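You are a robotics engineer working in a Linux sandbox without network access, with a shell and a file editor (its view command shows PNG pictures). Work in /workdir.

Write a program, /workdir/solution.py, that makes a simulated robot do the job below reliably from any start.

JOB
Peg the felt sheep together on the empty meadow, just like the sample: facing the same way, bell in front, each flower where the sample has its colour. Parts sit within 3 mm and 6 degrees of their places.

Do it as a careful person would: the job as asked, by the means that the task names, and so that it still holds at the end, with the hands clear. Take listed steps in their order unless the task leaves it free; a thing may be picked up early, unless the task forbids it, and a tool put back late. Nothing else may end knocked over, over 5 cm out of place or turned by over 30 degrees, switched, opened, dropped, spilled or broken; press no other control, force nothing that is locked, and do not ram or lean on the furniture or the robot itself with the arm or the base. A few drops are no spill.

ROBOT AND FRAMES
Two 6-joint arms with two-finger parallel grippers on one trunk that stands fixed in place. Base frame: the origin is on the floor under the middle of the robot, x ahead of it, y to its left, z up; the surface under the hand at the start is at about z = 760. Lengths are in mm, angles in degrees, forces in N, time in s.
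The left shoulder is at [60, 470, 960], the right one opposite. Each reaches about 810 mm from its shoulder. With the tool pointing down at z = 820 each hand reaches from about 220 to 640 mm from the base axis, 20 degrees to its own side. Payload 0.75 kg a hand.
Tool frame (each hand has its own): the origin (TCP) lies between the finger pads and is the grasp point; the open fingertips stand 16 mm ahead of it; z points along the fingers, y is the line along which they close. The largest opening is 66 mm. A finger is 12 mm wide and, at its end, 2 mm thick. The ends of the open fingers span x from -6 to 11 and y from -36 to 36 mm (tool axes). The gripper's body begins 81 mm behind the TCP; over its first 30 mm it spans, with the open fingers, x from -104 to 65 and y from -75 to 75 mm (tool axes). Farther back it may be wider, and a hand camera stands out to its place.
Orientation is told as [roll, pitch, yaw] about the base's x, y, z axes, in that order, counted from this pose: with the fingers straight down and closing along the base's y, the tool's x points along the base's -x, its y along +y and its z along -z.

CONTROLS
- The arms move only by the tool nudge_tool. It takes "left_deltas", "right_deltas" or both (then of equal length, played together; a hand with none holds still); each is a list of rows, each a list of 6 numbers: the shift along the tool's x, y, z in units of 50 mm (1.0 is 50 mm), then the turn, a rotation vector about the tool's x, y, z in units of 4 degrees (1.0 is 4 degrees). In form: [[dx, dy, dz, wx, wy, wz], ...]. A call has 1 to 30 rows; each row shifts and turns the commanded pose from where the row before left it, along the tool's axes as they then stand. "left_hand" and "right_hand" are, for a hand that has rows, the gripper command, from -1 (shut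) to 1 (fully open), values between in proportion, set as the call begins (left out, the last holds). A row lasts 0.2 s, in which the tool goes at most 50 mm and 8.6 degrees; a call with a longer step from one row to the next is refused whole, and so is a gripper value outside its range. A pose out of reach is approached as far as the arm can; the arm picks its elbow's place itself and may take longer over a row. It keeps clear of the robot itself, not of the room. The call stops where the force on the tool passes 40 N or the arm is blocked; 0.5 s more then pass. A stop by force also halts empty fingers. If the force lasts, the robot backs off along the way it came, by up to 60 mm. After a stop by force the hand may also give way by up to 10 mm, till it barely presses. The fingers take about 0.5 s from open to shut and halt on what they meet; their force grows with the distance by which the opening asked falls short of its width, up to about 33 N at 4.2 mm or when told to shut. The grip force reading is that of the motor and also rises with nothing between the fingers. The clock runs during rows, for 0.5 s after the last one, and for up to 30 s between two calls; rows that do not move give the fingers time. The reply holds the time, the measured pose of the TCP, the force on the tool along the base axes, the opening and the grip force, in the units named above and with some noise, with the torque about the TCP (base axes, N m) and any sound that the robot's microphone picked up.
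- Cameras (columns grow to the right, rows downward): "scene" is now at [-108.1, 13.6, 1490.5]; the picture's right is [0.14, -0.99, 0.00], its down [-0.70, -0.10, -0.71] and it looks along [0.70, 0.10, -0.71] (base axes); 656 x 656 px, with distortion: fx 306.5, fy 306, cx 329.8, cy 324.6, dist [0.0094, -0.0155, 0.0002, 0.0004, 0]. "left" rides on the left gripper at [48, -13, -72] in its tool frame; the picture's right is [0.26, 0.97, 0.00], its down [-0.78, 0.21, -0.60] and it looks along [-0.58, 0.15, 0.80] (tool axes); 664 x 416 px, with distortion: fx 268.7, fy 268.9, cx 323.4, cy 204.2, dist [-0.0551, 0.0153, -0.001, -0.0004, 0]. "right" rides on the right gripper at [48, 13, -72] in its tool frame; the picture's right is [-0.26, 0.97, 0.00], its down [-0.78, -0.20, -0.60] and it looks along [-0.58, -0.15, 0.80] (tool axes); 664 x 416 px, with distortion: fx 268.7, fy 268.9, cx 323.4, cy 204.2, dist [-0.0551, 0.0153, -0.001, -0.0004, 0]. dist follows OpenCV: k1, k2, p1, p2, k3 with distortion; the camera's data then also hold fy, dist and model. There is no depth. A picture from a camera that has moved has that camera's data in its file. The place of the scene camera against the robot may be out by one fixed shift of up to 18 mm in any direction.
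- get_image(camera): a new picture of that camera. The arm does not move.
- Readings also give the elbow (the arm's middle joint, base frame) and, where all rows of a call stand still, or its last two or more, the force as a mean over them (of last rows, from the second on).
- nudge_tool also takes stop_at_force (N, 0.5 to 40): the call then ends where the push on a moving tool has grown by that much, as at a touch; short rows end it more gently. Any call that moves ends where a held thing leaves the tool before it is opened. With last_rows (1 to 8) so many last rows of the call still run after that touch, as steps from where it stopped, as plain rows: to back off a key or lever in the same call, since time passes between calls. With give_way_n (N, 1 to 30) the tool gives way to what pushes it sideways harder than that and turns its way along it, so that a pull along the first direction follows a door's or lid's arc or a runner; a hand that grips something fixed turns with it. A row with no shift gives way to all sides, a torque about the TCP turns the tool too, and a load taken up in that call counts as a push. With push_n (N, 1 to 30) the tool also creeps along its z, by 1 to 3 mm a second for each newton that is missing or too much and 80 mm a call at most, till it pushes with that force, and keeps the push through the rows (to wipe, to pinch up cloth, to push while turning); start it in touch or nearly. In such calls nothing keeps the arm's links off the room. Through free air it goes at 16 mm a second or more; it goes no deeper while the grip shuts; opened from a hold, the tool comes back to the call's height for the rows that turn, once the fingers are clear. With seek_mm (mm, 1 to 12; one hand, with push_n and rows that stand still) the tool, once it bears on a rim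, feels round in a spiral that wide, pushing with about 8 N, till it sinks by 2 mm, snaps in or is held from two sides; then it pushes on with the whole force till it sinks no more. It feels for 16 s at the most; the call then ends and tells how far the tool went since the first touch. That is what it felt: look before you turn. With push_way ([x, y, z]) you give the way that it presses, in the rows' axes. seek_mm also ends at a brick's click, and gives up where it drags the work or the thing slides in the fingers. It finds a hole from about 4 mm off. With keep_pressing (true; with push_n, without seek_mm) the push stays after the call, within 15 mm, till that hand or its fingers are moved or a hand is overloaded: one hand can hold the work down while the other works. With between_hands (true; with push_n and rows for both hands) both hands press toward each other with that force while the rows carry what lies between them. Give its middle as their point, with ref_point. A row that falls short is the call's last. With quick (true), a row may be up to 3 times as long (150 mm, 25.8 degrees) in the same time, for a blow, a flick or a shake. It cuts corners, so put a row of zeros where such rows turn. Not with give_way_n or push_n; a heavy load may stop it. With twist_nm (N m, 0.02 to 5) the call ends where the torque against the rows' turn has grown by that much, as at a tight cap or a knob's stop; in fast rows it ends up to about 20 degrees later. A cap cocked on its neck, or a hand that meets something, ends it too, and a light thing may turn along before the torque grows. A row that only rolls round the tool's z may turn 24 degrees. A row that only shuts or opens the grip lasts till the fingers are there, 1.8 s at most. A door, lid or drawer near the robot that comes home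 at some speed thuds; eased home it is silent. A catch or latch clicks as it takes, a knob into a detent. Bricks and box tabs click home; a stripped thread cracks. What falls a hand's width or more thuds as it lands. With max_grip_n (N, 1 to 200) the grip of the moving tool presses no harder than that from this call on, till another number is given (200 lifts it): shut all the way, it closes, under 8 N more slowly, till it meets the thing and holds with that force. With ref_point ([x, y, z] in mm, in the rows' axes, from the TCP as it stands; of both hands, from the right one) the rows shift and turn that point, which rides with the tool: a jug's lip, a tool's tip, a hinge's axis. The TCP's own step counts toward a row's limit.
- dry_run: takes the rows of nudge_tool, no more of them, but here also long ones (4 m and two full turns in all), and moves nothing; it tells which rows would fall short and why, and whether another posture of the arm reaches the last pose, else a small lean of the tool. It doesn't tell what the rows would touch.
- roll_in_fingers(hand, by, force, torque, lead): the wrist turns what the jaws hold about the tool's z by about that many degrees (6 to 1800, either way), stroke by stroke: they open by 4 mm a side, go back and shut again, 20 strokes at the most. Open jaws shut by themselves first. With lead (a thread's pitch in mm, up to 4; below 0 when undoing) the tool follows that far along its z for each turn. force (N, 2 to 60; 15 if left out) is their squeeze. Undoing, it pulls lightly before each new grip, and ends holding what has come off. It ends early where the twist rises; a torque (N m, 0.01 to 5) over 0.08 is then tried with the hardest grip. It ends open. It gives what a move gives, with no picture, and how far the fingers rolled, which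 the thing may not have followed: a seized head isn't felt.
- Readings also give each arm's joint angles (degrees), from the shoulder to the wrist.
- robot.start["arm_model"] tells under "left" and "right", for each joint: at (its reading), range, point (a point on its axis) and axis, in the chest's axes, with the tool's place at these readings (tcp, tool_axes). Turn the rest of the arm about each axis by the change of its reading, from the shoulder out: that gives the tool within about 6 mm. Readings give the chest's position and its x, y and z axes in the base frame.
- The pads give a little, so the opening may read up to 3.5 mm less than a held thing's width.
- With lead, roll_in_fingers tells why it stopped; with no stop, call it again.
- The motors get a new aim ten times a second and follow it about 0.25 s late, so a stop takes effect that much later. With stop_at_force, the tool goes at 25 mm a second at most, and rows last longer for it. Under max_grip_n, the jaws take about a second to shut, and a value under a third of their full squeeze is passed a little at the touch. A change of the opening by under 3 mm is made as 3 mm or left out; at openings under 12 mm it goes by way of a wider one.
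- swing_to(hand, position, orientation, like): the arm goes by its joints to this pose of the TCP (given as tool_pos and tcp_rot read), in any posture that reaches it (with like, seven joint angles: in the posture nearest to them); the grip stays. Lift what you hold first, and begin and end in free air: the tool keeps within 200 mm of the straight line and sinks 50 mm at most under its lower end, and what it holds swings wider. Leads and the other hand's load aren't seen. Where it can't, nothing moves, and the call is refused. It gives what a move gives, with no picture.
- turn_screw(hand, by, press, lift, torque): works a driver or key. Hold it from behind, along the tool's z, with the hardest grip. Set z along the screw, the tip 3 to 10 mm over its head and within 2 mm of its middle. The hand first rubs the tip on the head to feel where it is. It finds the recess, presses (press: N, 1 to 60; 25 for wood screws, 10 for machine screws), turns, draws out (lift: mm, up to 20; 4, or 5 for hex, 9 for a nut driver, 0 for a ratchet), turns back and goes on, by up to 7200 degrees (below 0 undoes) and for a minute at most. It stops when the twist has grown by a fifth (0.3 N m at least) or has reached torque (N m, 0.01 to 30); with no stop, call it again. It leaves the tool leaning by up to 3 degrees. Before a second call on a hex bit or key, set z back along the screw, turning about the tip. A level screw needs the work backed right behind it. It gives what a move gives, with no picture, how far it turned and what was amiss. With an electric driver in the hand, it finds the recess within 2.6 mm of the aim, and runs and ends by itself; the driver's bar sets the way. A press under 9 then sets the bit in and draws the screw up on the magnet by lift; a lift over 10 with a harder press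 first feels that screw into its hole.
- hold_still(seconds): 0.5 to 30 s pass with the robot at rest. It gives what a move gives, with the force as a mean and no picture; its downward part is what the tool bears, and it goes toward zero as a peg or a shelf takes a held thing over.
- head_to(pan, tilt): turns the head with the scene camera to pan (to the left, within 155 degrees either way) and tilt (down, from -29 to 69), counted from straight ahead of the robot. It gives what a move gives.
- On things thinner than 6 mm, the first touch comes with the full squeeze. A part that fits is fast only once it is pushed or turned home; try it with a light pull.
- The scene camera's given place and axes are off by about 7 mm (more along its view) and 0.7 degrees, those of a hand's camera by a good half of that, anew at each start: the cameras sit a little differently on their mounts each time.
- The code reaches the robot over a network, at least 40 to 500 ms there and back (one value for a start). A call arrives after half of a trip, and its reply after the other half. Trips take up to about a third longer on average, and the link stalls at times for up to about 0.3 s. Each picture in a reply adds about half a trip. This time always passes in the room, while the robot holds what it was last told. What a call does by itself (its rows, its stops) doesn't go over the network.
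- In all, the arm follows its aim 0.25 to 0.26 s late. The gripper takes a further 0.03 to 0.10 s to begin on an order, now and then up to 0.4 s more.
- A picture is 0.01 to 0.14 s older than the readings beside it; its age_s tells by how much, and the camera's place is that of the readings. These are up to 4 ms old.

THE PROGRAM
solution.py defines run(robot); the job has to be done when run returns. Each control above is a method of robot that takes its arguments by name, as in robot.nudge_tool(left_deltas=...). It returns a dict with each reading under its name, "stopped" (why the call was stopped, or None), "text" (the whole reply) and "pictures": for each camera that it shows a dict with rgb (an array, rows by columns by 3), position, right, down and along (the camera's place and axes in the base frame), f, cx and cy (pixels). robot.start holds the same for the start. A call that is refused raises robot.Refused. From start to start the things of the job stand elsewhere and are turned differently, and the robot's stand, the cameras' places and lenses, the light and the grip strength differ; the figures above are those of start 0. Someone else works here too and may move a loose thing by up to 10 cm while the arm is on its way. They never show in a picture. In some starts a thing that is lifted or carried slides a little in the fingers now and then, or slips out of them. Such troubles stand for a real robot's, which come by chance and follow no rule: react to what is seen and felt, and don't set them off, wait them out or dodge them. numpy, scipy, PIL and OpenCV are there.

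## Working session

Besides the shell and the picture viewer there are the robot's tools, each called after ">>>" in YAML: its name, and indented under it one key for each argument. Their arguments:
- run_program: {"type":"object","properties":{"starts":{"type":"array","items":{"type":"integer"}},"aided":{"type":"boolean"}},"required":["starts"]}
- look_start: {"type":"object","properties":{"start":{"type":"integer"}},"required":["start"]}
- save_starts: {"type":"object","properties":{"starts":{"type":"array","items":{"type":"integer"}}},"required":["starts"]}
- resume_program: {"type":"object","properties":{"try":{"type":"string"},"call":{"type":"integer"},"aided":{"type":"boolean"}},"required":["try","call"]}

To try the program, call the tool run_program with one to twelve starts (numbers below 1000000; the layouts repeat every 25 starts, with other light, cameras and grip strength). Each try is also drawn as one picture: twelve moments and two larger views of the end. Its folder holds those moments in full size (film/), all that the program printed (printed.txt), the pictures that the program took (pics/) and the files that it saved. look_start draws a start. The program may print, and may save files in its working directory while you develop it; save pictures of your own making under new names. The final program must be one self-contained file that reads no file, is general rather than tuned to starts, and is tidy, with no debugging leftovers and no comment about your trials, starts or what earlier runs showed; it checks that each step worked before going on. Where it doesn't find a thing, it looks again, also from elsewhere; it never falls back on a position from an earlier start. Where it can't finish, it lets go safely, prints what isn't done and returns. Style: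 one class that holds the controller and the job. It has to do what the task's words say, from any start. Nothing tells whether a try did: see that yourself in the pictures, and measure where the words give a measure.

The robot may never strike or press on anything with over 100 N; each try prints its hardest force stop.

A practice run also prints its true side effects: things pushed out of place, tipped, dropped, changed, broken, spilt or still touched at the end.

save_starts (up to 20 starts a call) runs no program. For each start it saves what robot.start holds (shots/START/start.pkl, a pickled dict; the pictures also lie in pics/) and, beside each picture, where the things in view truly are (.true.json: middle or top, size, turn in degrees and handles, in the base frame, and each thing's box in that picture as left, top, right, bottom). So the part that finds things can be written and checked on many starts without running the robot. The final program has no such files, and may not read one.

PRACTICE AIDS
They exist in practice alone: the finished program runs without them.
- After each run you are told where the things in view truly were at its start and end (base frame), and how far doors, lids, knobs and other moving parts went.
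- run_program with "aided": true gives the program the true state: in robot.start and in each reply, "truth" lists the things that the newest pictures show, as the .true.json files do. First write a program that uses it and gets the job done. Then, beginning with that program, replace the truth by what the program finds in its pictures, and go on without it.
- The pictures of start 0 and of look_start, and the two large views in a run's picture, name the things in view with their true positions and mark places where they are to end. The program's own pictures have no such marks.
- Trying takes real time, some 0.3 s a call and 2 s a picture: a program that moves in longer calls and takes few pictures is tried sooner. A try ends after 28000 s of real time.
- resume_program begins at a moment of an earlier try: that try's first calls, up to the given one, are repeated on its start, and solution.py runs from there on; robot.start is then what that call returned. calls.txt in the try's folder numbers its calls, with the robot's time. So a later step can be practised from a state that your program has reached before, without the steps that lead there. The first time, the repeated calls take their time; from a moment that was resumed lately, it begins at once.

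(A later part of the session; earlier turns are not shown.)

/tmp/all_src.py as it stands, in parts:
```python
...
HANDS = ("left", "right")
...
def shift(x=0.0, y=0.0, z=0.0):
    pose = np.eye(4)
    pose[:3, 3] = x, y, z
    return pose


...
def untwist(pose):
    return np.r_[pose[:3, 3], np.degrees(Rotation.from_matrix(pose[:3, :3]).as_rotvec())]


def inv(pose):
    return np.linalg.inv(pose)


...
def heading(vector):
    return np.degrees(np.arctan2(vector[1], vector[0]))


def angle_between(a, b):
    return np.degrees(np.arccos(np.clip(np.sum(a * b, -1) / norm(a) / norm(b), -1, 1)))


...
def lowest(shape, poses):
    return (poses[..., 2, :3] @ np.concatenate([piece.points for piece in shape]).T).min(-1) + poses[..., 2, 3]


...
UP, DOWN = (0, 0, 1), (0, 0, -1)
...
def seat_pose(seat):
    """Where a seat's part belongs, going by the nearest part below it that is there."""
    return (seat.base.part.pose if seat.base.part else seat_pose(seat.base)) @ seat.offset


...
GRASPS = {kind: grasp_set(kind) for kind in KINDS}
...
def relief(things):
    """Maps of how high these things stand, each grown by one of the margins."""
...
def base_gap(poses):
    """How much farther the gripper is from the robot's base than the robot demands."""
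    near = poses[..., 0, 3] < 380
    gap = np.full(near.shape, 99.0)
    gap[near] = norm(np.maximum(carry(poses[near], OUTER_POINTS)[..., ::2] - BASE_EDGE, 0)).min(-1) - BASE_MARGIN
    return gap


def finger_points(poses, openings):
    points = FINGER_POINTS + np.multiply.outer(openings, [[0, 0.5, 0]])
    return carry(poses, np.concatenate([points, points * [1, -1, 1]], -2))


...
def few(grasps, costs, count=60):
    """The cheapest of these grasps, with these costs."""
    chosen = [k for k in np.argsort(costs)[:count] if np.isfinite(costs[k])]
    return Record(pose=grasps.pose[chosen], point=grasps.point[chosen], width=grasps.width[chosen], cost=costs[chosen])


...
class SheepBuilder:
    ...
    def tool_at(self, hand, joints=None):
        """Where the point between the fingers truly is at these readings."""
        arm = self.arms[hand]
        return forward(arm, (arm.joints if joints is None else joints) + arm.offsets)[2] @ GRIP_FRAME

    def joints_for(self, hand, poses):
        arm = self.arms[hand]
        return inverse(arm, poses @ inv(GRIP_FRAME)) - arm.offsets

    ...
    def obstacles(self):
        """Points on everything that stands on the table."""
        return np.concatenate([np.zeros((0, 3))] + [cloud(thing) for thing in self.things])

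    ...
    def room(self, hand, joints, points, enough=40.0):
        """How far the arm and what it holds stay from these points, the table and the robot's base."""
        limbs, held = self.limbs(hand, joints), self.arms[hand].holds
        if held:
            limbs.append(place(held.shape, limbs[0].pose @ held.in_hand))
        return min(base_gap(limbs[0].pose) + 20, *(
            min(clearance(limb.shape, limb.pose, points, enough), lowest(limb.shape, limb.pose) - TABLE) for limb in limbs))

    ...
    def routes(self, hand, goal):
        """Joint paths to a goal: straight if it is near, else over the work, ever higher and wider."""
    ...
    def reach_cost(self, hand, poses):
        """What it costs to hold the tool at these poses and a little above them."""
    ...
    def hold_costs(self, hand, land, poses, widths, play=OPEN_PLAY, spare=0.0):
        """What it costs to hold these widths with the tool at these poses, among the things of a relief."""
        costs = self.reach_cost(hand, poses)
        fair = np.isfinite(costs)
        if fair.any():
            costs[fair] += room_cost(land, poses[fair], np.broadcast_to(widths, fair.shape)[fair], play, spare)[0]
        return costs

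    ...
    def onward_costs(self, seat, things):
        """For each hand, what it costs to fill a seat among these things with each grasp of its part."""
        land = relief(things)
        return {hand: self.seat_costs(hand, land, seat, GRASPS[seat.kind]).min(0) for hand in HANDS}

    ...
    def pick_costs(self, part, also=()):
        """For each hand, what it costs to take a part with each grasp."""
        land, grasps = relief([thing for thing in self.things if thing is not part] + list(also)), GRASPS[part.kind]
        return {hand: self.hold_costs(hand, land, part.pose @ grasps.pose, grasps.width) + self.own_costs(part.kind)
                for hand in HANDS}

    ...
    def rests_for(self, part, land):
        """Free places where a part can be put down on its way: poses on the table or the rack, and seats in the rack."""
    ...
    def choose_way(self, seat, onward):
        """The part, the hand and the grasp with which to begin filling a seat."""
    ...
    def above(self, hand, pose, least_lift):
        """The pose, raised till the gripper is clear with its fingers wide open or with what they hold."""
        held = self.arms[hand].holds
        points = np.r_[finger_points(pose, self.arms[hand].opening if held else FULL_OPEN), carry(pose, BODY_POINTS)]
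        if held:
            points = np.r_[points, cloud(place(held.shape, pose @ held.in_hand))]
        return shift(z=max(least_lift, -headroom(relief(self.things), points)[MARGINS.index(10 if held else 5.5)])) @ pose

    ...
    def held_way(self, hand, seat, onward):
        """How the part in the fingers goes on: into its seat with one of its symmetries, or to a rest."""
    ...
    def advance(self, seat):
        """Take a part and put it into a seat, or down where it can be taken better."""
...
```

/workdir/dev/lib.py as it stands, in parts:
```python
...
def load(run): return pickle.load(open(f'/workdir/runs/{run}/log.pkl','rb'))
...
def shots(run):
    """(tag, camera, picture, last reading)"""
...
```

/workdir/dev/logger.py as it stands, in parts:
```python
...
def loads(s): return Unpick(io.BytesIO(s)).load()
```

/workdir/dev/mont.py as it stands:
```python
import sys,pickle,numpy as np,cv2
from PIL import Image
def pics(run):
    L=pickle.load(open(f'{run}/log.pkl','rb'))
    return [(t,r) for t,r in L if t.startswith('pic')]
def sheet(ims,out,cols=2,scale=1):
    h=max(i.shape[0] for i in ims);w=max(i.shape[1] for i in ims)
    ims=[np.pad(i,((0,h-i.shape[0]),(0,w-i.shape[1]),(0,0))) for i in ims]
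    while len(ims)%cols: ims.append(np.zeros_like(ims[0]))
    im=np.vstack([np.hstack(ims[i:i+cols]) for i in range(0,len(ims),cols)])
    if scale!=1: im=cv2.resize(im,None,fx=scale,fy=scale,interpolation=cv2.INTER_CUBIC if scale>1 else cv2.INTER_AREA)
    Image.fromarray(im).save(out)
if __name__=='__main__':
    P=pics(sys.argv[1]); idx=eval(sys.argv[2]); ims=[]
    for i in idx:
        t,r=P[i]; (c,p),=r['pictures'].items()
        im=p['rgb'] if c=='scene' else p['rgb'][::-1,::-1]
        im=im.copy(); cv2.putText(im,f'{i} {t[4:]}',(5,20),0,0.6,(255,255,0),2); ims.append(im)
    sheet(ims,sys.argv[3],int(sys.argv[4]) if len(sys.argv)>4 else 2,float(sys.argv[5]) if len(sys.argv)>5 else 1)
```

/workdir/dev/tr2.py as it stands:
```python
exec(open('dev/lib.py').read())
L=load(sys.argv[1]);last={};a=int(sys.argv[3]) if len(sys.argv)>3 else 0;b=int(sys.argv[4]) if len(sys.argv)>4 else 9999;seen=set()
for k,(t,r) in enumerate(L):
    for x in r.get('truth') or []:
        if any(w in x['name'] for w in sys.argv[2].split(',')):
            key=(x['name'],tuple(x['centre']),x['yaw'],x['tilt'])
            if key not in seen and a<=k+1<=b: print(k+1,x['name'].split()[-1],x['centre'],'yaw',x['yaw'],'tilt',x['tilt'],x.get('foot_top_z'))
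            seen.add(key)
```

```bash
cd /workdir && diff -r /tmp/src_019 src | head -60; grep -h DONE runs/019*/notes.txt runs/017*/notes.txt | awk '{k=$2; m=$NF; a[k]=a[k]" "m} END{for(k in a) print k, a[k]}'; sed -n 60,120p dev/lib.py; cat dev/q3.py
```

```text
diff -r /tmp/src_019/b_shapes.py src/b_shapes.py
140,141c140,141
<     piece(ovoid((44.1, 27.6, 22.2), (0, 0, 21.2), 3.9, 200), "wool", trust=0.1),
<     piece(squared((46, 4.4, 4.4), (69.6, 4.4, 4.4), (70.5, 3.8, 3.8), x=NECK), "peg"),
---
>     piece(ovoid((44.1, 27.6, 22.2), (0, 0, 21.2), 3.9, 200), "wool", trust=0.15),
>     piece(squared((46, 4.4, 4.4), (69.6, 4.4, 4.4), (70.5, 3.8, 3.8), x=NECK), "peg", trust=0.25),
diff -r /tmp/src_019/c_vision.py src/c_vision.py
188c188,190
<     """For each outline point: how far out the picture's edge lies, and how clear it is."""
---
>     """For each outline point: how far out the picture's edge lies, and how clear it is.
> 
>     Wool takes on the colour of what is round it, so any change of colour may be its edge."""
194,196c196,199
<     sums = np.c_[np.zeros(len(alike)), np.cumsum(alike, 1)]
<     at = np.arange(8, len(steps) - 8)
<     clear = (sums[:, at] - sums[:, at - 5] - sums[:, at + 6] + sums[:, at + 1]) / 5
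---
>     colours, at = sample(view.rgb, spots), np.arange(8, len(steps) - 8)
>     clear, contrast = (sum(values[:, at - k] - values[:, at + k] for k in range(1, 6)) / 5 for values in (alike, colours))
>     woolly = line.stuff == "wool"
>     clear[woolly] = np.maximum(clear[woolly], 0.3 * ramp(norm(contrast[woolly]), 15, 80))
199c202
<     colours = sample(view.rgb, spots)[rows[:, None], at[best, None] + np.arange(-5, 6)]
---
>     colours = colours[rows[:, None], at[best, None] + np.arange(-5, 6)]
240c243,244
<                     trust = np.array([piece.trust for piece in thing.shape])[line.owner]
---
>                     nearness = ramp(norm(line.points - view.pose[:3, 3]), 160, 70)
>                     trust = np.array([piece.trust for piece in thing.shape])[line.owner] ** (1 + nearness)
orange  0.92 0.92 0.96 0.98 0.93
ear  0.84 0.80 0.03 0.72 0.72
tuft  0.74 0.84 0.97 0.77
leg  0.97 0.99 1.00 0.99 1.00 0.91 0.99 0.92 0.89 0.96 0.94 1.00 1.00 0.80 0.94 0.98 0.90 0.71 0.96 0.92 0.70 0.03 0.98 0.92 1.00 0.96
body  0.70 0.18 0.76
yellow  0.80 0.92 0.99 0.93 0.92 0.91
pink  0.90 0.97 0.94 0.93 0.00 0.98 0.97
head  0.95 0.88 0.93
collar  0.92 0.92 0.92
blue  0.97 0.93 0.97 0.97 0.92
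        d=dict(par);i=0
        for k,n in zip(names,sizes): d[k]=x[i:i+n].reshape(np.shape(par[k])) if np.ndim(par[k]) else x[i]; i+=n
        return d
    x=x0.copy()
    for search in searches:
        obs=[]
        for vi,(v,(cam,things,others)) in enumerate(zip(views,build(unpack(x)))):
            v.pose=cam
            for ti,t in enumerate(things):
                l=outline(v,t,list(things)+list(others))
                if not len(l.points): continue
                off,w=find_edges(v,l,search); P=flat_pts(v,l.pixels+l.normals*off[:,None])
                for k in set(l.owner):
                    m=(l.owner==k)&(w>0.2)
                    if m.any(): obs.append((vi,ti,k,P[m],np.sqrt(w[m]*t.shape[k].trust)))
        def res(x,split=False):
            with Light(): B=build(unpack(x))
            ic=[inv(b[0]) for b in B]
            r=[hull_dist(carry(ic[vi]@B[vi][1][ti].pose,B[vi][1][ti].shape[k].points),P)*views[vi].lens[0,0]*w for vi,ti,k,P,w in obs]
            return r if split else np.concatenate(r)
        for it in range(4):
            r=res(x); J=np.stack([(res(x+np.eye(len(x))[i]*0.02)-r)/0.02 for i in range(len(x))],1)
            w=1/(1+(r/max(0.7,search/3/(it+1)))**2)
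            N=J.T@(J*w[:,None])+np.diag(s0**-2)
            x=x-np.linalg.solve(N,J.T@(w*r)+(x-x0)/s0**2)
        r=res(x)
        if verbose: print('search',search,'n',len(r),'mad',np.median(np.abs(r)).round(3),'out',(np.abs(r)>1.3).mean().round(3))
    d=unpack(x); B=build(d)
    for v,b in zip(views,B): v.pose=b[0]
    d['_sd']=unpack(np.sqrt(np.diag(np.linalg.inv(N)))); d['_res']=[(o[:3],q) for o,q in zip(obs,res(x,True))]
    return d,B
def show(d,keys):
    for k in keys: print(' ',k,np.round(d[k],2),'+-',np.round(d['_sd'][k],2))
NOMINAL={'left':twist([48.5,-13,-72.2,-31.2,-24,72.4]),'right':twist([48.5,12.8,-72.8,-25.7,-33.4,100.8])}
def start_of(n): return pickle.load(open(f'/workdir/shots/{n}/start.pkl','rb'))
def truth_of(n): return json.load(open(f'/workdir/shots/{n}/pics/000_scene.true.json'))['things']
exec(open('/workdir/dev/logger.py').read())
def builder5():
    b=SheepBuilder(Record(start=start_of(5))); cal5(b); return b
def views_of(run,b=None,tags=None):
    b=b or builder5(); out=[]
    for t,h,p,r in shots(run):
        if h=='scene' or (tags and t not in tags): continue
        b.note(r); b.robot.get_image=lambda camera:{'pictures':{h:p}}
        v=b.look(h); v.tag=t; out.append(v)
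    return out
def tile(v,point,mm=70,px=270,label=''):
    c=project(v,np.array([point],float))[0]; s=mm*268/norm(np.array(point)-v.pose[:3,3]); z=px/s
    up=project(v,np.array([point])+[0,0,5.])[0]-c; ang=np.degrees(np.arctan2(up[0],-up[1]))
    M=cv2.getRotationMatrix2D(tuple(c),ang,z); M[:,2]+=px/2-c
    im=cv2.warpAffine(np.clip(v.rgb,0,255),M,(px,px),flags=cv2.INTER_CUBIC)
    im=(255*(np.clip(im,0,255)/255)**0.7).astype(np.uint8); cv2.putText(im,label,(3,14),0,0.45,(255,255,255),3);cv2.putText(im,label,(3,14),0,0.45,(0,0,160),1)
    return im,M
def over(v,things,point=None,mm=70,px=270,label='',others=(),search=2.5):
    if point is None: point=carry(things[0].pose,np.mean([p.centre for p in things[0].shape[:2]],0))
    im,M=tile(v,point,mm,px,label)
    for t in things:
        l=outline(v,t,list(things)+list(others)+list(getattr(v,'fingers',())))
        if not len(l.pixels): continue
        off,w=find_edges(v,l,search)
        for p,n,d,k in zip(l.pixels,l.normals,off,w):
__name__='x';exec(open('dev/q1.py').read())
import re
rows=[];R=[]
for run in [f.split('/')[-1] for f in sorted(glob.glob('runs/01[789]_*'))]:
    try: b,D=data(run)
    except Exception as e: print(run,e);continue
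    for h in HANDS:
        for x in D[h]:
            if x.n>=5 and np.ptp(x.seq[1:,2])<0.01 and np.ptp(x.seq[1:,1])>0.01: rows.append((x.q[2],x.q[2]-x.q0[2],x.q[0]-x.q0[0],x.seq[1,2]-x.seq[0,2]))
    Q={x.k:x for h in HANDS for x in D[h]}
    last=None
    for l in open(f'runs/{run}/notes.txt'):
        if 'RUB' in l: last=l
        elif last and 'meas' in l:
            c=int(re.search(r' c(\d+)',l)[1]);rel=np.array(l.split('rel')[1].strip(' []\n').split(),float)
            if c-2 in Q: R.append((run,c,last.split()[1],Q[c-2].q[2],int(last.split('calls')[1].split()[0]),np.array(last.split('[')[1].split(']')[0].split(),float),rel[:3]))
            last=None
rows=np.array(rows)
for a in range(20,140,15):
    m=(rows[:,0]>=a)&(rows[:,0]<a+15)
    if m.any(): print(a,m.sum(),'elbow slip sd %.2f mean %.2f'%(rows[m,1].std(),rows[m,1].mean()),'base %.2f'%rows[m,2].std(),'aimstep %.2f'%rows[m,3].std())
for a in range(20,140,15):
    m=[r for r in R if a<=r[3]<a+15]
    if m: print(a,len(m),'ok',sum(r[6][2]<-2.2 for r in m),'calls',np.bincount([r[4] for r in m if r[6][2]<-2.2]))
for r in R:
    if r[6][2]>-2.2: print(*r[:3],round(r[3]),*r[4:])
```

```bash
cd /workdir && cat > dev/rep.py <<'EOF'
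exec(open('/workdir/dev/lib.py').read())
class Replay:
    Refused=RuntimeError
    def __init__(s,run,call):
        s.L=load(run);s.k=call;P=iter(shots(run));s.P={k:next(P) for k,(t,r) in enumerate(s.L) if t.startswith('pic')}
    def nudge_tool(s,**k):
        t,r=s.L[s.k]
        if t!='nudge_tool': raise EOFError(f'desync at {s.k}')
        s.k+=1;return r
    def get_image(s,camera):
        while s.k not in s.P: s.k+=1
        t,h,p,r=s.P[s.k];s.k+=1
        if h!=camera: raise EOFError(f'desync pic at {s.k}')
        return {'pictures':{h:p}}
def state(run,call):
    b=loads(dict(pickle.load(open(f'/workdir/runs/{run}/states.pkl','rb')))[call]);b.robot=Replay(run,call);return b
EOF
cat > dev/r1.py <<'EOF'
exec(open('dev/rep.py').read())
b=state('019_start5',175)
seat=b.seats[4]
try: b.advance(seat)
except Trouble as t: print(t)
h='right';part=b.arms[h].holds
w=b.held_way(h,seat,b.onward_costs(seat,b.things))
pose=b.above(h,shift(z=seat.depth)@seat_pose(seat)@w.symmetry@inv(part.in_hand),25)
goal=b.joints_for(h,pose);pts=b.obstacles()
print(b.arms[h].joints,goal,b.tool_at(h)[:3,3],pose[:3,3],b.room(h,b.arms[h].joints,pts),b.room(h,goal,pts))
for path in list(b.routes(h,goal))[:7]:
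    print(np.array([b.room(h,q,pts,22) for q in path]).round(0), base_gap(b.tool_at(h,path)).min())
EOF
OMP_NUM_THREADS=1 python3 dev/r1.py
```

```text
the right arm has no free way
[61.7  36.1  76.69 -0.61 64.5  56.3 ] [ 47.94  44.85  59.64  -1.53  73.19 138.91] [301.24 -32.52 853.42] [432.05 -72.32 857.79] 20.132050872820443 27.100000000000136
[18. 21. 22. 22. 14.  6.  0. -0.  5. 14. 22. 22. 22. 22.] 99.0
[16. 18. 22. 22. 22. 22. 22. 22. 22. 22. 22. 22. 22. 22. 22. 22. 22. 22.] 99.0
[16. 18. 22. 22. 22. 22. 22. 22. 22. 22. 22. 22. 22. 22. 22. 22. 22. 22. 22. 22. 22. 22. 22.] 99.0
[15. 19. 22. 22. 22. 22. 22. 22. 22. 22. 22. 22. 22. 22. 22. 22. 22. 22. 22. 22. 22. 22. 22. 22. 22. 22. 22.] 99.0
[15. 19. 22. 22. 22. 22. 22. 22. 22. 22. 22. 22. 22. 22. 22. 22. 22. 22. 22. 22. 22. 22. 22. 22. 22. 22. 22. 22. 22. 22. 22. 22. 22.] 99.0
[22. 22. 10.  3.  3.  6.  7. 12. 20. 22. 22. 22. 22. 22. 22. 22. 22. 22. 22. 22.] 99.0
[22. 22. 10.  3. 14. 22. 22. 22. 22. 22. 22. 22. 22. 22. 22. 22. 22. 22. 22. 22. 22. 22. 22. 22. 22.] 99.0
```

```bash
cd /workdir && sed -n '/c520/,$p' runs/019_start6/notes.txt | grep -v "edge\|view" | cut -c1-170 | head -70; python3 dev/tr2.py 019_start6 ear 500 700 | cut -c1-110
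```

```text
[t1165 c520]   meas m 0.93 n 286 seat [ 0.  -0.5 -0.  -0.6 -1.2 -0.8] rel [ 0.1  0.1 -0.7 -0.2 -1.   2. ]
  DONE head [1.  2.3] m 0.93
[t1165 c520] SEAT ear 12 try 1
[t1165 c520]  pick ear left lean 55/29 w 15.6 cost 2.9  [414. 129. 762.]
  spot r 0.53 m 0.81 n 88 [-0.2  0.6  1.7  1.7  0.9  2.6]
  spot r 0.52 m 0.85 n 88 [-0.9  1.1 -0.6  0.  -0.3 -0.6]
[t1190 c530]   grip 14.9 7.8 F [0.6, -0.3, -0.7] q [ 50.  33. 104. -46.  27.  99.]
  hold [-0.  0.  0.  0. -0.  0.] 14.9
  onward 2.2 None
[t1226 c542]   meas m 0.76 n 34 seat [ 0.4  2.3  0.7 -0.5  0.4  0.7] hand [-1.3  0.1  1.1 -0.3 -0.1 -0.1] rel [ 3.4  2.1  6.5 -0.6  0.8 -0.5]
[t1231 c546]   meas m 0.73 n 30 seat [ 0.2 -0.   0.1  0.1  0.   0.2] hand [-0.2  0.   0.1  0.2  1.1 -0.2] rel [ 0.1 -0.5  3.1 -1.1 -0.4 -0.2]
   RUB ear (2.5, 4.0) calls 1 [ 0.1 -0.1 -5.9] F [1.7, -1.5, -0.9] sag [ 0.3 -1.5 -0.8 -0.8 -0.3  0.7]
[t1236 c551]   meas m 0.62 n 21 seat [-0.3  0.8  0.2 -0.9 -0.5 -1.3] hand [-0.1  0.  -0.2  0.3  2.6 -0.2] rel [ 0.3  0.2 -5.5 -4.9 -0.6  1. ]
[t1248 c558]   meas m 0.72 n 94 seat [-0.6 -0.   0.2 -0.  -0.2  0.4] rel [ 0.6 -0.4 -0.3 -8.6 -1.4 -0.2]
  DONE ear [2.4 8.8] m 0.72
[t1248 c558] SEAT ear 13 try 1
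[t1248 c558]  pick ear left lean 60/31 w 15.6 cost 9.0 rest [620. 120. 760.]
  spot r 0.63 m 0.87 n 99 [-1.1  1.7  4.9 -2.   0.2 -2. ]
  spot r 0.54 m 0.85 n 90 [-0.6  0.3  0.2  0.3 -0.4  0.4]
[t1272 c569]   grip 14.3 7.4 F [0.9, -0.9, 0.9] q [ 28.  62.  47.  20.  46. -20.]
  hold [-0.  0. -0. -0.  0. -0.] 14.3
  onward 8.0 (array([452., -36., 763.]), False)
[t1307 c583] SEAT ear 13 try 2
[t1307 c583]  pick ear right lean 15/18 w 15.6 cost 7.8 rest [451. -38. 763.]
  spot r 0.61 m 0.82 n 87 [-0.  -0.3  0.7  0.7 -0.9  0. ]
  spot r 0.58 m 0.76 n 108 [ 0.5  0.1  0.8  0.2 -0.1 -0.3]
[t1349 c596]   grip 14.6 7.3 F [0.1, 0.8, 0.4] q [ 43.  49.  69.  17.  52. 142.]
  hold [-0.7  0.2 -0.8  7.1 -3.   2.3] 14.6
  onward 11.3 (array([400., -74., 763.]), False)
[t1371 c607] SEAT ear 13 try 3
[t1371 c607]  pick ear right lean 30/15 w 15.6 cost 7.7 rest [399. -73. 764.]
  spot r 0.68 m 0.96 n 100 [ 0.1 -0.2  1.7  1.3 -1.1  0.4]
  spot r 0.73 m 0.96 n 118 [ 0.9  0.4  0.2  0.4 -0.4  0.9]
[t1402 c617]   grip 14.9 7.3 F [-1.5, -1.1, -0.1] q [ 50.  56.  53.  -2.  81. -80.]
  hold [-0.5  0.3  0.3  0.5 -2.6  0.7] 14.9
  onward 7.6 (array([ 516., -205.,  763.]), False)
[t1436 c630] SEAT ear 13 try 4
[t1436 c630]  pick ear right lean 30/12 w 15.6 cost 7.7 rest [ 518. -205.  765.]
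  spot r 0.58 m 0.77 n 84 [-0.6 -0.7  0.9 -0.8  1.3 -0.4]
  spot r 0.55 m 0.71 n 97 [ 0.   0.1  0.1 -0.2  0.4 -0. ]
[t1464 c639]   grip 14.9 6.7 F [1.8, 1.1, 0.2] q [ 36.  44.  78.  -9.  49. -59.]
  hold [ 0.2  0.2  0.   0.8  0.3 -0.4] 14.9
  onward 7.6 (array([ 520., -204.,  763.]), False)
[t1487 c650] SEAT ear 13 try 5
[t1487 c650]  pick ear right lean 30/8 w 15.6 cost 7.7 rest [ 522. -202.  763.]
  spot r 0.74 m 0.96 n 96 [ 0.  -0.4  1.3 -1.3  3.6  1.8]
  spot r 0.77 m 0.97 n 118 [ 0.3  0.6  0.5 -0.1  1.   0.1]
[t1516 c661]   grip 15.2 8.3 F [0.2, 0.4, 0.1] q [32. 48. 69. -0. 60. 96.]
  hold [ -1.   -0.6  -1.7 -12.   -3.7   4. ] 15.2
  onward 11.0 (array([383., -73., 763.]), False)
[t1545 c673] SEAT ear 13 try 6
[t1545 c673]  pick ear right lean 30/13 w 15.6 cost 7.7 rest [383. -71. 763.]
  spot r 0.69 m 0.91 n 94 [-0.7  0.1  0.7 -0.9  0.2  1.1]
  spot r 0.73 m 0.92 n 118 [ 0.5  0.5  0.1  0.1 -0.1  0.1]
[t1566 c681]   grip 14.9 7.9 F [1.3, 1.3, 0.3] q [ 48.  47.  73.   9.  65. -13.]
  hold [ 0.3 -0.1  0.3  0.1 -3.5  0.3] 14.9
  onward 7.6 (array([ 516., -205.,  763.]), False)
QUIT
END 1595.5 2212.393431186676
530 ear [429.0, 138.0, 765.0] yaw -79.0 tilt 31 [748.0, 782.0]
531 ear [430.0, 137.0, 782.0] yaw -78.0 tilt 31 [765.0, 799.0]
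532 ear [431.0, 135.0, 799.0] yaw -79.0 tilt 31 [782.0, 817.0]
533 ear [431.0, 136.0, 799.0] yaw -78.0 tilt 31 [782.0, 816.0]
534 ear [431.0, 136.0, 800.0] yaw -78.0 tilt 31 [783.0, 817.0]
536 ear [601.0, -31.0, 923.0] yaw -134.0 tilt 7 [911.0, 935.0]
537 ear [616.0, -43.0, 919.0] yaw -142.0 tilt 2 [908.0, 929.0]
538 ear [618.0, -43.0, 910.0] yaw -142.0 tilt 2 [899.0, 920.0]
539 ear [618.0, -43.0, 911.0] yaw -142.0 tilt 2 [901.0, 921.0]
543 ear [618.0, -40.0, 904.0] yaw -141.0 tilt 1 [894.0, 914.0]
544 ear [619.0, -39.0, 908.0] yaw -141.0 tilt 1 [898.0, 918.0]
547 ear [619.0, -40.0, 910.0] yaw -141.0 tilt 0 [900.0, 920.0]
548 ear [620.0, -41.0, 902.0] yaw -141.0 tilt 7 [890.0, 914.0]
549 ear [619.0, -39.0, 899.0] yaw -141.0 tilt 9 [887.0, 911.0]
552 ear [619.0, -40.0, 897.0] yaw -141.0 tilt 9 [885.0, 909.0]
553 ear [619.0, -40.0, 895.0] yaw -140.0 tilt 9 [883.0, 907.0]
569 ear [631.0, 115.0, 764.0] yaw -128.0 tilt 32 [747.0, 782.0]
570 ear [632.0, 115.0, 780.0] yaw -128.0 tilt 32 [763.0, 797.0]
571 ear [634.0, 115.0, 794.0] yaw -128.0 tilt 32 [776.0, 811.0]
573 ear [633.0, 115.0, 794.0] yaw -128.0 tilt 32 [777.0, 811.0]
575 ear [439.0, -45.0, 784.0] yaw 158.0 tilt 30 [767.0, 800.0]
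576 ear [441.0, -46.0, 785.0] yaw 158.0 tilt 30 [768.0, 802.0]
577 ear [443.0, -45.0, 765.0] yaw 158.0 tilt 30 [748.0, 782.0]
578 ear [446.0, -49.0, 764.0] yaw 160.0 tilt 29 [747.0, 780.0]
579 ear [447.0, -50.0, 764.0] yaw 160.0 tilt 31 [746.0, 781.0]
580 ear [447.0, -49.0, 764.0] yaw 160.0 tilt 31 [746.0, 781.0]
596 ear [448.0, -50.0, 766.0] yaw 159.0 tilt 32 [748.0, 783.0]
597 ear [447.0, -51.0, 777.0] yaw 159.0 tilt 32 [760.0, 795.0]
598 ear [447.0, -52.0, 791.0] yaw 159.0 tilt 32 [773.0, 808.0]
600 ear [409.0, -84.0, 787.0] yaw -144.0 tilt 30 [770.0, 804.0]
601 ear [408.0, -81.0, 767.0] yaw -143.0 tilt 30 [751.0, 784.0]
602 ear [409.0, -82.0, 764.0] yaw -143.0 tilt 31 [746.0, 781.0]
617 ear [410.0, -82.0, 764.0] yaw -143.0 tilt 31 [747.0, 781.0]
618 ear [410.0, -81.0, 780.0] yaw -143.0 tilt 31 [763.0, 797.0]
619 ear [410.0, -81.0, 798.0] yaw -143.0 tilt 31 [781.0, 815.0]
621 ear [474.0, -123.0, 839.0] yaw 113.0 tilt 25 [824.0, 855.0]
622 ear [514.0, -186.0, 784.0] yaw 9.0 tilt 29 [767.0, 801.0]
623 ear [515.0, -186.0, 786.0] yaw 9.0 tilt 30 [769.0, 803.0]
624 ear [515.0, -186.0, 766.0] yaw 9.0 tilt 30 [749.0, 783.0]
625 ear [516.0, -186.0, 764.0] yaw 9.0 tilt 30 [747.0, 781.0]
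626 ear [518.0, -186.0, 764.0] yaw 6.0 tilt 31 [746.0, 781.0]
640 ear [519.0, -185.0, 779.0] yaw 6.0 tilt 31 [762.0, 796.0]
641 ear [520.0, -184.0, 794.0] yaw 6.0 tilt 31 [777.0, 811.0]
643 ear [516.0, -186.0, 784.0] yaw 24.0 tilt 30 [767.0, 801.0]
644 ear [515.0, -186.0, 764.0] yaw 24.0 tilt 30 [747.0, 781.0]
645 ear [516.0, -185.0, 764.0] yaw 24.0 tilt 30 [747.0, 781.0]
646 ear [517.0, -185.0, 764.0] yaw 23.0 tilt 29 [747.0, 780.0]
647 ear [517.0, -185.0, 764.0] yaw 23.0 tilt 28 [748.0, 779.0]
661 ear [518.0, -185.0, 767.0] yaw 19.0 tilt 33 [749.0, 784.0]
662 ear [518.0, -185.0, 782.0] yaw 20.0 tilt 33 [765.0, 799.0]
663 ear [518.0, -185.0, 799.0] yaw 20.0 tilt 32 [782.0, 816.0]
665 ear [398.0, -77.0, 845.0] yaw 132.0 tilt 37 [827.0, 863.0]
666 ear [373.0, -81.0, 785.0] yaw 142.0 tilt 30 [768.0, 802.0]
667 ear [373.0, -84.0, 767.0] yaw 142.0 tilt 30 [750.0, 784.0]
668 ear [375.0, -81.0, 765.0] yaw 143.0 tilt 33 [747.0, 782.0]
669 ear [375.0, -81.0, 764.0] yaw 143.0 tilt 31 [746.0, 781.0]
681 ear [374.0, -80.0, 764.0] yaw 144.0 tilt 32 [746.0, 781.0]
682 ear [375.0, -80.0, 777.0] yaw 144.0 tilt 32 [760.0, 794.0]
683 ear [374.0, -81.0, 793.0] yaw 144.0 tilt 32 [776.0, 811.0]
685 ear [500.0, -150.0, 840.0] yaw 40.0 tilt 24 [825.0, 855.0]
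686 ear [517.0, -187.0, 789.0] yaw 10.0 tilt 30 [772.0, 806.0]
687 ear [513.0, -187.0, 764.0] yaw 10.0 tilt 30 [747.0, 781.0]
688 ear [518.0, -185.0, 764.0] yaw 10.0 tilt 30 [747.0, 781.0]
689 ear [518.0, -185.0, 764.0] yaw 9.0 tilt 28 [748.0, 779.0]
```

```bash
cd /workdir && cat > dev/r2.py <<'EOF'
exec(open('dev/rep.py').read())
for c in (583,630):
  b=state('019_start6',c)
  seat=b.seats[13];G=GRASPS['ear']
  on=b.onward_costs(seat,b.things);part=[p for p in b.loose if p.kind=='ear'][0]
  picks=b.pick_costs(part)
  print('seat',seat_pose(seat)[:3,3].round(),heading(seat_pose(seat)[:2,1]).round(),'part',untwist(part.pose).round(),lowest(part.shape,part.pose))
  for h in HANDS:
    for k in np.argsort(on[h]+G.cost)[:14]:
        if np.isfinite(on[h][k]):
            T=part.pose@G.pose[k]
            print(h,'z',G.pose[k][:3,2].round(2),'y',G.pose[k][:3,1].round(1),'w %.1f own %.1f on %.1f pick %.1f'%(G.width[k],G.cost[k],on[h][k],picks[h][k]),'reach',b.reach_cost(h,T[None]).round(1),'tip',finger_points(T,G.width[k])[:,2].min().round(1),'lean',angle_between(T[:3,2],np.array(DOWN)).round())
EOF
OMP_NUM_THREADS=1 python3 dev/r2.py
```

```text
seat [596. -21. 888.] 129.0 part [451. -38. 763.   9. -41. 152.] 760.8854867107528
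left z [-0.   -0.71 -0.71] y [ 1. -0.  0.] w 15.6 own 0.0 on 1.3 pick inf reach [inf] tip 753.1 lean 74.0
left z [-0.   -0.71 -0.71] y [ 1. -0.  0.] w 15.6 own 0.3 on 1.1 pick inf reach [inf] tip 753.8 lean 74.0
left z [-0.   -0.64 -0.77] y [ 1. -0.  0.] w 15.6 own 0.3 on 1.1 pick inf reach [inf] tip 758.6 lean 69.0
left z [-0.   -0.64 -0.77] y [ 1. -0.  0.] w 15.6 own 0.0 on 1.4 pick inf reach [inf] tip 757.7 lean 69.0
left z [-0.   -0.71 -0.71] y [ 1. -0.  0.] w 15.6 own 0.6 on 1.0 pick inf reach [inf] tip 756.3 lean 74.0
left z [-0.   -0.77 -0.64] y [ 1. -0.  0.] w 15.6 own 0.3 on 1.3 pick inf reach [inf] tip 748.0 lean 79.0
left z [-0.   -0.77 -0.64] y [ 1. -0.  0.] w 15.6 own 0.0 on 1.7 pick inf reach [inf] tip 747.5 lean 79.0
left z [ 0.18 -0.68 -0.71] y [1.  0.3 0. ] w 16.5 own 0.6 on 1.1 pick inf reach [inf] tip 753.7 lean 75.0
left z [-0.   -0.64 -0.77] y [ 1. -0.  0.] w 15.6 own 0.6 on 1.1 pick inf reach [inf] tip 761.0 lean 69.0
left z [ 0.17 -0.62 -0.77] y [1.  0.3 0. ] w 16.5 own 0.6 on 1.1 pick inf reach [inf] tip 758.8 lean 70.0
left z [ 0.17 -0.62 -0.77] y [1.  0.3 0. ] w 16.5 own 0.9 on 0.9 pick inf reach [inf] tip 759.6 lean 70.0
left z [-0.   -0.77 -0.64] y [-1.  0.  0.] w 15.6 own 0.3 on 1.5 pick inf reach [inf] tip 745.5 lean 79.0
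left z [-0.   -0.71 -0.71] y [-1.  0.  0.] w 15.6 own 0.0 on 1.8 pick inf reach [inf] tip 750.9 lean 74.0
left z [ 0.18 -0.68 -0.71] y [1.  0.3 0. ] w 16.5 own 0.9 on 0.9 pick inf reach [inf] tip 754.3 lean 75.0
right z [ 0.63 -0.11 -0.77] y [0.2 1.  0. ] w 29.0 own 1.0 on 2.4 pick inf reach [inf] tip 757.9 lean 61.0
right z [ 0.63 -0.11 -0.77] y [0.2 1.  0. ] w 29.0 own 1.3 on 2.2 pick inf reach [inf] tip 759.8 lean 61.0
right z [ 0.7  -0.12 -0.71] y [0.2 1.  0. ] w 29.0 own 1.3 on 2.3 pick inf reach [inf] tip 756.4 lean 66.0
right z [ 0.63 -0.11 -0.77] y [-0.2 -1.   0. ] w 29.0 own 1.0 on 2.7 pick inf reach [inf] tip 757.9 lean 61.0
right z [ 0.7  -0.12 -0.71] y [-0.2 -1.   0. ] w 29.0 own 1.3 on 2.4 pick inf reach [inf] tip 754.7 lean 66.0
right z [ 0.56 -0.1  -0.82] y [0.2 1.  0. ] w 29.0 own 1.0 on 2.7 pick inf reach [inf] tip 757.9 lean 57.0
right z [ 0.6  -0.42 -0.68] y [-0.8 -0.4 -0.4] w 18.7 own 2.0 on 1.7 pick inf reach [inf] tip 747.9 lean 74.0
right z [ 0.6  -0.42 -0.68] y [0.8 0.4 0.4] w 18.7 own 2.0 on 1.8 pick inf reach [inf] tip 751.4 lean 74.0
right z [ 0.63 -0.11 -0.77] y [-0.2 -1.   0. ] w 29.0 own 1.3 on 2.5 pick inf reach [inf] tip 759.8 lean 61.0
right z [ 0.7  -0.12 -0.71] y [0.2 1.  0. ] w 29.0 own 1.0 on 2.8 pick inf reach [inf] tip 754.3 lean 66.0
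right z [ 0.7  -0.12 -0.71] y [-0.2 -1.   0. ] w 29.0 own 1.0 on 2.9 pick inf reach [inf] tip 752.7 lean 66.0
right z [ 0.56 -0.1  -0.82] y [-0.2 -1.   0. ] w 29.0 own 1.0 on 2.9 pick inf reach [inf] tip 757.9 lean 57.0
right z [ 0.75 -0.13 -0.64] y [0.2 1.  0. ] w 29.0 own 1.3 on 2.6 pick inf reach [inf] tip 751.7 lean 70.0
right z [ 0.75 -0.13 -0.64] y [-0.2 -1.   0. ] w 29.0 own 1.3 on 2.6 pick inf reach [inf] tip 748.9 lean 70.0
seat [596. -21. 888.] 129.0 part [ 518. -205.  765.  -29.  -13.    3.] 762.4944519856883
left z [-0.   -0.71 -0.71] y [ 1. -0.  0.] w 15.6 own 0.0 on 1.3 pick inf reach [inf] tip 754.0 lean 75.0
left z [-0.   -0.71 -0.71] y [ 1. -0.  0.] w 15.6 own 0.3 on 1.1 pick inf reach [inf] tip 754.7 lean 75.0
left z [-0.   -0.64 -0.77] y [ 1. -0.  0.] w 15.6 own 0.3 on 1.1 pick inf reach [inf] tip 759.6 lean 70.0
left z [-0.   -0.64 -0.77] y [ 1. -0.  0.] w 15.6 own 0.0 on 1.4 pick inf reach [inf] tip 758.7 lean 70.0
left z [-0.   -0.71 -0.71] y [ 1. -0.  0.] w 15.6 own 0.6 on 1.0 pick inf reach [inf] tip 757.2 lean 75.0
left z [-0.   -0.77 -0.64] y [ 1. -0.  0.] w 15.6 own 0.3 on 1.3 pick inf reach [inf] tip 748.7 lean 80.0
left z [-0.   -0.77 -0.64] y [ 1. -0.  0.] w 15.6 own 0.0 on 1.7 pick inf reach [inf] tip 748.3 lean 80.0
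left z [ 0.18 -0.68 -0.71] y [1.  0.3 0. ] w 16.5 own 0.6 on 1.1 pick inf reach [inf] tip 754.7 lean 76.0
left z [-0.   -0.64 -0.77] y [ 1. -0.  0.] w 15.6 own 0.6 on 1.1 pick inf reach [inf] tip 762.0 lean 70.0
left z [ 0.17 -0.62 -0.77] y [1.  0.3 0. ] w 16.5 own 0.6 on 1.1 pick inf reach [inf] tip 760.0 lean 71.0
left z [ 0.17 -0.62 -0.77] y [1.  0.3 0. ] w 16.5 own 0.9 on 0.9 pick inf reach [inf] tip 760.8 lean 71.0
left z [-0.   -0.77 -0.64] y [-1.  0.  0.] w 15.6 own 0.3 on 1.5 pick inf reach [inf] tip 746.2 lean 80.0
left z [-0.   -0.71 -0.71] y [-1.  0.  0.] w 15.6 own 0.0 on 1.8 pick inf reach [inf] tip 751.7 lean 75.0
left z [ 0.18 -0.68 -0.71] y [1.  0.3 0. ] w 16.5 own 0.9 on 0.9 pick inf reach [inf] tip 755.3 lean 76.0
right z [ 0.63 -0.11 -0.77] y [0.2 1.  0. ] w 29.0 own 1.0 on 2.4 pick inf reach [inf] tip 759.4 lean 62.0
right z [ 0.63 -0.11 -0.77] y [0.2 1.  0. ] w 29.0 own 1.3 on 2.2 pick inf reach [inf] tip 761.3 lean 62.0
right z [ 0.7  -0.12 -0.71] y [0.2 1.  0. ] w 29.0 own 1.3 on 2.3 pick inf reach [inf] tip 757.4 lean 66.0
right z [ 0.63 -0.11 -0.77] y [-0.2 -1.   0. ] w 29.0 own 1.0 on 2.7 pick inf reach [inf] tip 759.2 lean 62.0
right z [ 0.7  -0.12 -0.71] y [-0.2 -1.   0. ] w 29.0 own 1.3 on 2.4 pick inf reach [inf] tip 755.7 lean 66.0
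right z [ 0.56 -0.1  -0.82] y [0.2 1.  0. ] w 29.0 own 1.0 on 2.7 pick inf reach [inf] tip 759.5 lean 57.0
right z [ 0.6  -0.42 -0.68] y [-0.8 -0.4 -0.4] w 18.7 own 2.0 on 1.7 pick inf reach [inf] tip 749.3 lean 75.0
right z [ 0.6  -0.42 -0.68] y [0.8 0.4 0.4] w 18.7 own 2.0 on 1.8 pick inf reach [inf] tip 752.9 lean 75.0
right z [ 0.63 -0.11 -0.77] y [-0.2 -1.   0. ] w 29.0 own 1.3 on 2.5 pick inf reach [inf] tip 761.1 lean 62.0
right z [ 0.7  -0.12 -0.71] y [0.2 1.  0. ] w 29.0 own 1.0 on 2.8 pick inf reach [inf] tip 755.4 lean 66.0
right z [ 0.7  -0.12 -0.71] y [-0.2 -1.   0. ] w 29.0 own 1.0 on 2.9 pick inf reach [inf] tip 753.7 lean 66.0
right z [ 0.56 -0.1  -0.82] y [-0.2 -1.   0. ] w 29.0 own 1.0 on 2.9 pick inf reach [inf] tip 759.5 lean 57.0
right z [ 0.75 -0.13 -0.64] y [0.2 1.  0. ] w 29.0 own 1.3 on 2.6 pick inf reach [inf] tip 752.7 lean 70.0
right z [ 0.75 -0.13 -0.64] y [-0.2 -1.   0. ] w 29.0 own 1.3 on 2.6 pick inf reach [inf] tip 750.0 lean 70.0
```

```bash
cd /workdir && cat > dev/r3.py <<'EOF'
exec(open('dev/rep.py').read())
for c in (583,):
  b=state('019_start6',c)
  seat=b.seats[13];G=GRASPS['ear']
  on=b.onward_costs(seat,b.things);part=[p for p in b.loose if p.kind=='ear'][0]
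  picks=b.pick_costs(part)
  print('rack',b.rack.part and untwist(b.rack.part.pose),[(t.kind,t.pose[:3,3].round()) for t in b.loose])
  w=b.choose_way(seat,on);print(w.cost,w.hand,untwist(w.rest.pose).round())
  land=relief([t for t in b.things if t is not part])
  R=[r for r in b.rests_for(part,land) if r.seat]
  holds={h:few(G,picks[h]) for h in HANDS};onw={h:few(G,on[h]+G.cost) for h in HANDS}
  out=[]
  for r in R:
    a={h:(b.hold_costs(h,land,r.pose@g.pose,g.width)+g.cost).min(initial=99) for h,g in holds.items()}
    z={h:(b.hold_costs(h,land,r.pose@g.pose,g.width)+g.cost).min(initial=99) for h,g in onw.items()}
    out.append([*r.pose[:2,3],heading(r.pose[:2,1]),*a.values(),*z.values()])
  out=np.array(out);print(out[np.argsort(out[:,3:5].min(1)+out[:,5:].min(1))[:12]].round(1))
  print(out[np.argsort(out[:,5:].min(1))[:6]].round(1))
  for h in HANDS: print(h,np.c_[holds[h].pose[:,:3,2],holds[h].width,holds[h].cost][:60:5].round(1))
EOF
OMP_NUM_THREADS=1 python3 dev/r3.py
```

```text
rack [ 474.82   84.31  760.     -0.     -0.   -135.51] [('tuft', array([666.,  50., 761.])), ('ear', array([451., -38., 763.]))]
7.8394853813173375 right [ 453. -132.  763.  -32.    1.   41.]
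[[ 460.8   98.6 -135.5    4.7   99.     3.    99. ]
 [ 460.8   98.6 -120.5    4.7   99.     3.8   99. ]
 [ 433.7   71.9 -120.5    5.1   99.     3.9   99. ]
 [ 488.8   70.  -135.5    5.9   99.     3.8   99. ]
 [ 460.8   98.6  179.5   99.    99.     3.     4.9]
 [ 460.8   98.6 -150.5   99.    99.     3.    99. ]
 [ 460.8   98.6   89.5   99.    99.     3.    99. ]
 [ 460.8   98.6   44.5   99.    99.     3.    99. ]
 [ 460.8   98.6 -165.5   99.    99.     3.     5.5]
 [ 488.8   70.    59.5   99.    99.     3.    99. ]
 [ 488.8   70.  -150.5   99.    99.     3.    99. ]
 [ 488.8   70.  -165.5   99.    99.     3.     7.1]]
[[ 460.8   98.6   44.5   99.    99.     3.    99. ]
 [ 460.8   98.6   59.5   99.    99.     3.    99. ]
 [ 460.8   98.6   89.5   99.    99.     3.    99. ]
 [ 460.8   98.6   74.5   99.    99.     3.    99. ]
 [ 460.8   98.6  179.5   99.    99.     3.     4.9]
 [ 460.8   98.6 -135.5    4.7   99.     3.    99. ]]
left [[-0.2  0.9 -0.4 16.5  1.1]
 [-0.2  0.9 -0.4 16.5  1.5]
 [-0.2  0.9 -0.4 16.5  1.7]
 [-0.2  0.8 -0.5 16.5  2.1]
 [-0.5  0.5 -0.7 25.7  2.3]
 [-0.6  0.5 -0.6 25.1  2.3]
 [-0.6  0.5 -0.6 25.7  2.4]
 [-0.5  0.7 -0.5 22.3  2.4]
 [-0.6  0.6 -0.5 23.6  2.4]
 [-0.7  0.2 -0.6 25.8  2.6]
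 [-0.8  0.2 -0.6 25.   2.6]
 [-0.4  0.9 -0.3 19.7  2.6]]
right [[ 0.   0.3 -1.  15.6  0.1]
 [ 0.   0.  -1.  15.6  0.4]
 [ 0.   0.2 -1.  15.6  0.5]
 [ 0.   0.1 -1.  15.6  0.6]
 [-0.  -0.2 -1.  15.6  0.6]
 [ 0.   0.  -1.  15.6  0.7]
 [ 0.   0.3 -1.  15.6  0.7]
 [-0.  -0.1 -1.  15.6  0.8]
 [-0.   0.1 -1.  16.5  0.9]
 [-0.1  0.5 -0.9 16.5  0.9]
 [-0.1  0.3 -0.9 16.5  0.9]
 [ 0.   0.  -1.  15.6  1. ]]
```

```bash
cd /workdir && grep -H "onward.*True" runs/01[4-9]*/notes.txt; grep -A14 "onward.*True" runs/019_start0/notes.txt | cut -c1-170 | head -40; cat dev/q1.py | head -30
```

```text
runs/015_start2/notes.txt:  onward 5.2 (array([430.,  74., 764.]), True)
runs/015_start5/notes.txt:  onward 3.6 (array([258., -72., 764.]), True)
runs/015_start6/notes.txt:  onward 5.9 (array([376., -40., 764.]), True)
runs/017_start4/notes.txt:  onward 4.1 (array([399.,  55., 764.]), True)
runs/019_start0/notes.txt:  onward 4.2 (array([407.,  51., 764.]), True)
runs/019_start11/notes.txt:  onward 5.2 (array([432., 105., 764.]), True)
runs/019_start5/notes.txt:  onward 3.5 (array([300., -37., 764.]), True)
runs/019_start5/notes.txt:  onward 3.5 (array([260.,   3., 764.]), True)
runs/019_start5/notes.txt:  onward 3.5 (array([257.,   1., 764.]), True)
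runs/019_start5/notes.txt:  onward 3.5 (array([257.,  -5., 764.]), True)
runs/019_start5/notes.txt:  onward 3.5 (array([255.,  -3., 764.]), True)
runs/019_start5/notes.txt:  onward 3.5 (array([257.,  -2., 764.]), True)
  onward 4.2 (array([407.,  51., 764.]), True)
  view 1.1
[t154 c50]   meas m 0.88 n 97 seat [-0.3 -0.6  2.4 -0.8 -0.7 -0. ] hand [-1.6 -0.4  3.   3.  -7.7 -0.7] rel [-3.7  2.2  5.8  3.3  7.8  1.9]
[t159 c53]   meas m 1.00 n 94 seat [0.4 0.3 0.1 0.3 0.2 0. ] hand [ 0.3 -0.3  0.9  3.4  0.4 -1.5] rel [ 0.4  2.1  1.3  2.1 -0.4  3. ]
   edge [-0.3 -0.1 -0.2] dz 0.0 F [0.3, 1.4, -0.9]
   RUB pink (2.5, 4.0) calls 3 [ 1.5  2.3 -0.6] F [1.4, 2.0, 2.4] sag [-0.  -1.3 -0.7 -0.2  0.1  0.4]
[t168 c60]   meas m 0.96 n 91 seat [ 0.  -0.1 -0.6  0.   0.  -0. ] hand [ 0.1 -0.  -0.   0.6  3.8 -1.2] rel [ 5.   1.6  0.2  1.9 -4.7  4.7]
[t174 c64]   meas m 0.98 n 92 seat [-0.1  0.3  0.5 -0.2 -0.  -0.1] hand [ 0.3  0.2 -1.  -2.  -1.1 -2. ] rel [-1.4 -3.   6.2 -2.2  0.9  0.8]
   edge [-0.6 -0.   0.6] dz 0.0 F [-0.2, -1.5, -0.6]
   RUB pink (2.5, 4.0) calls 3 [0.6 2.3 0.1] F [0.7, 1.4, 1.6] sag [-0.  -1.  -1.  -0.3  0.2  0.3]
[t183 c71]   meas m 0.98 n 89 seat [ 0.  -0.6 -0.1  0.1 -0.  -0. ] hand [ 0.2  0.  -0.1  1.   2.3 -0.1] rel [ 3.5  2.8  0.5 -0.9 -1.9  2. ]
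[t188 c75]   meas m 0.95 n 94 seat [ 0.1  0.4 -0.6  0.  -0.3  0.1] hand [-0.3 -0.1  0.3 -1.1 -1.1 -0.5] rel [-2.  -2.9  3.6 -1.2  1.5 -0.4]
   edge [ 0.7 -0.2  2. ] dz 0.0 F [-2.0, -2.8, -0.7]
   RUB pink (2.0, 6.0) calls 3 [2.5 3.1 0.4] F [-1.4, -3.5, 0.9] sag [ 0.  -0.9 -1.3 -0.2  0.1  0.2]
[t197 c82]   meas m 0.94 n 89 seat [0.2 0.1 0.1 0.  0.  0. ] hand [ 0.2 -0.1 -0.1  1.2 -3.7  1.1] rel [ 1.2  2.6  0.6  0.9  4.2 -0.4]
exec(open('dev/lib.py').read())
def jac(arm,q):
    here,*m=forward(arm,q+np.r_[np.zeros((1,6)),0.01*np.eye(6)])[2]
    return np.array([difference(p,here)/0.01 for p in m]).T   # mm/deg, deg/deg
def data(run):
    n=int(run.split('start')[1]);b=SheepBuilder(Record(start=start_of(n)));out={h:[] for h in HANDS}
    aim={h:b.arms[h].aim for h in HANDS};bad=set()
    for k,(t,r) in enumerate(load(run)):
        if t!='nudge_tool': continue
        for h in HANDS:
            arm=b.arms[h];rows=r['args'].get(h+'_deltas')
            if rows is None or h in bad: continue
            if r['stopped'] or 'out of reach' in r['text']: bad.add(h);continue
            seq=[aim[h]]
            for row in rows: seq.append(seq[-1]@twist(np.array(row)*[50,50,50,4,4,4]))
            aim[h]=seq[-1];q0=arm.joints;q=arm.joints=read_joints(arm,r,h);J=jac(arm,q)
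            tau=J[:3].T@r[h+'_force']*57.3/1000+J[3:].T@r[h+'_torque']
            out[h].append(Record(k=k+1,q0=q0,q=q,aim=inverse(arm,aim[h]),pose=aim[h],seq=inverse(arm,np.array(seq)),tau=tau,J=J,n=len(rows),F=np.array(r[h+'_force']),held=r[h+'_gripper_width']<60))
    return b,out
if __name__=='__main__':
  for run in ('019_start0','019_start4','019_start6','019_start11'):
    b,D=data(run)
    for h in HANDS:
        d=D[h];e=np.array([x.aim-x.q for x in d]);tau=np.array([x.tau for x in d]);print(run,h,len(d))
        for i in range(6):
            A=np.c_[tau[:,i],np.ones(len(d))];c=np.linalg.lstsq(A,e[:,i],rcond=None)[0]
            print('  j',i,'slope deg/Nm %.3f const %.2f'%tuple(c),'sd e %.2f res %.2f'%(e[:,i].std(),(e[:,i]-A@c).std()),'tau pct',np.percentile(tau[:,i],[2,16,50,84,98]).round(2))
```

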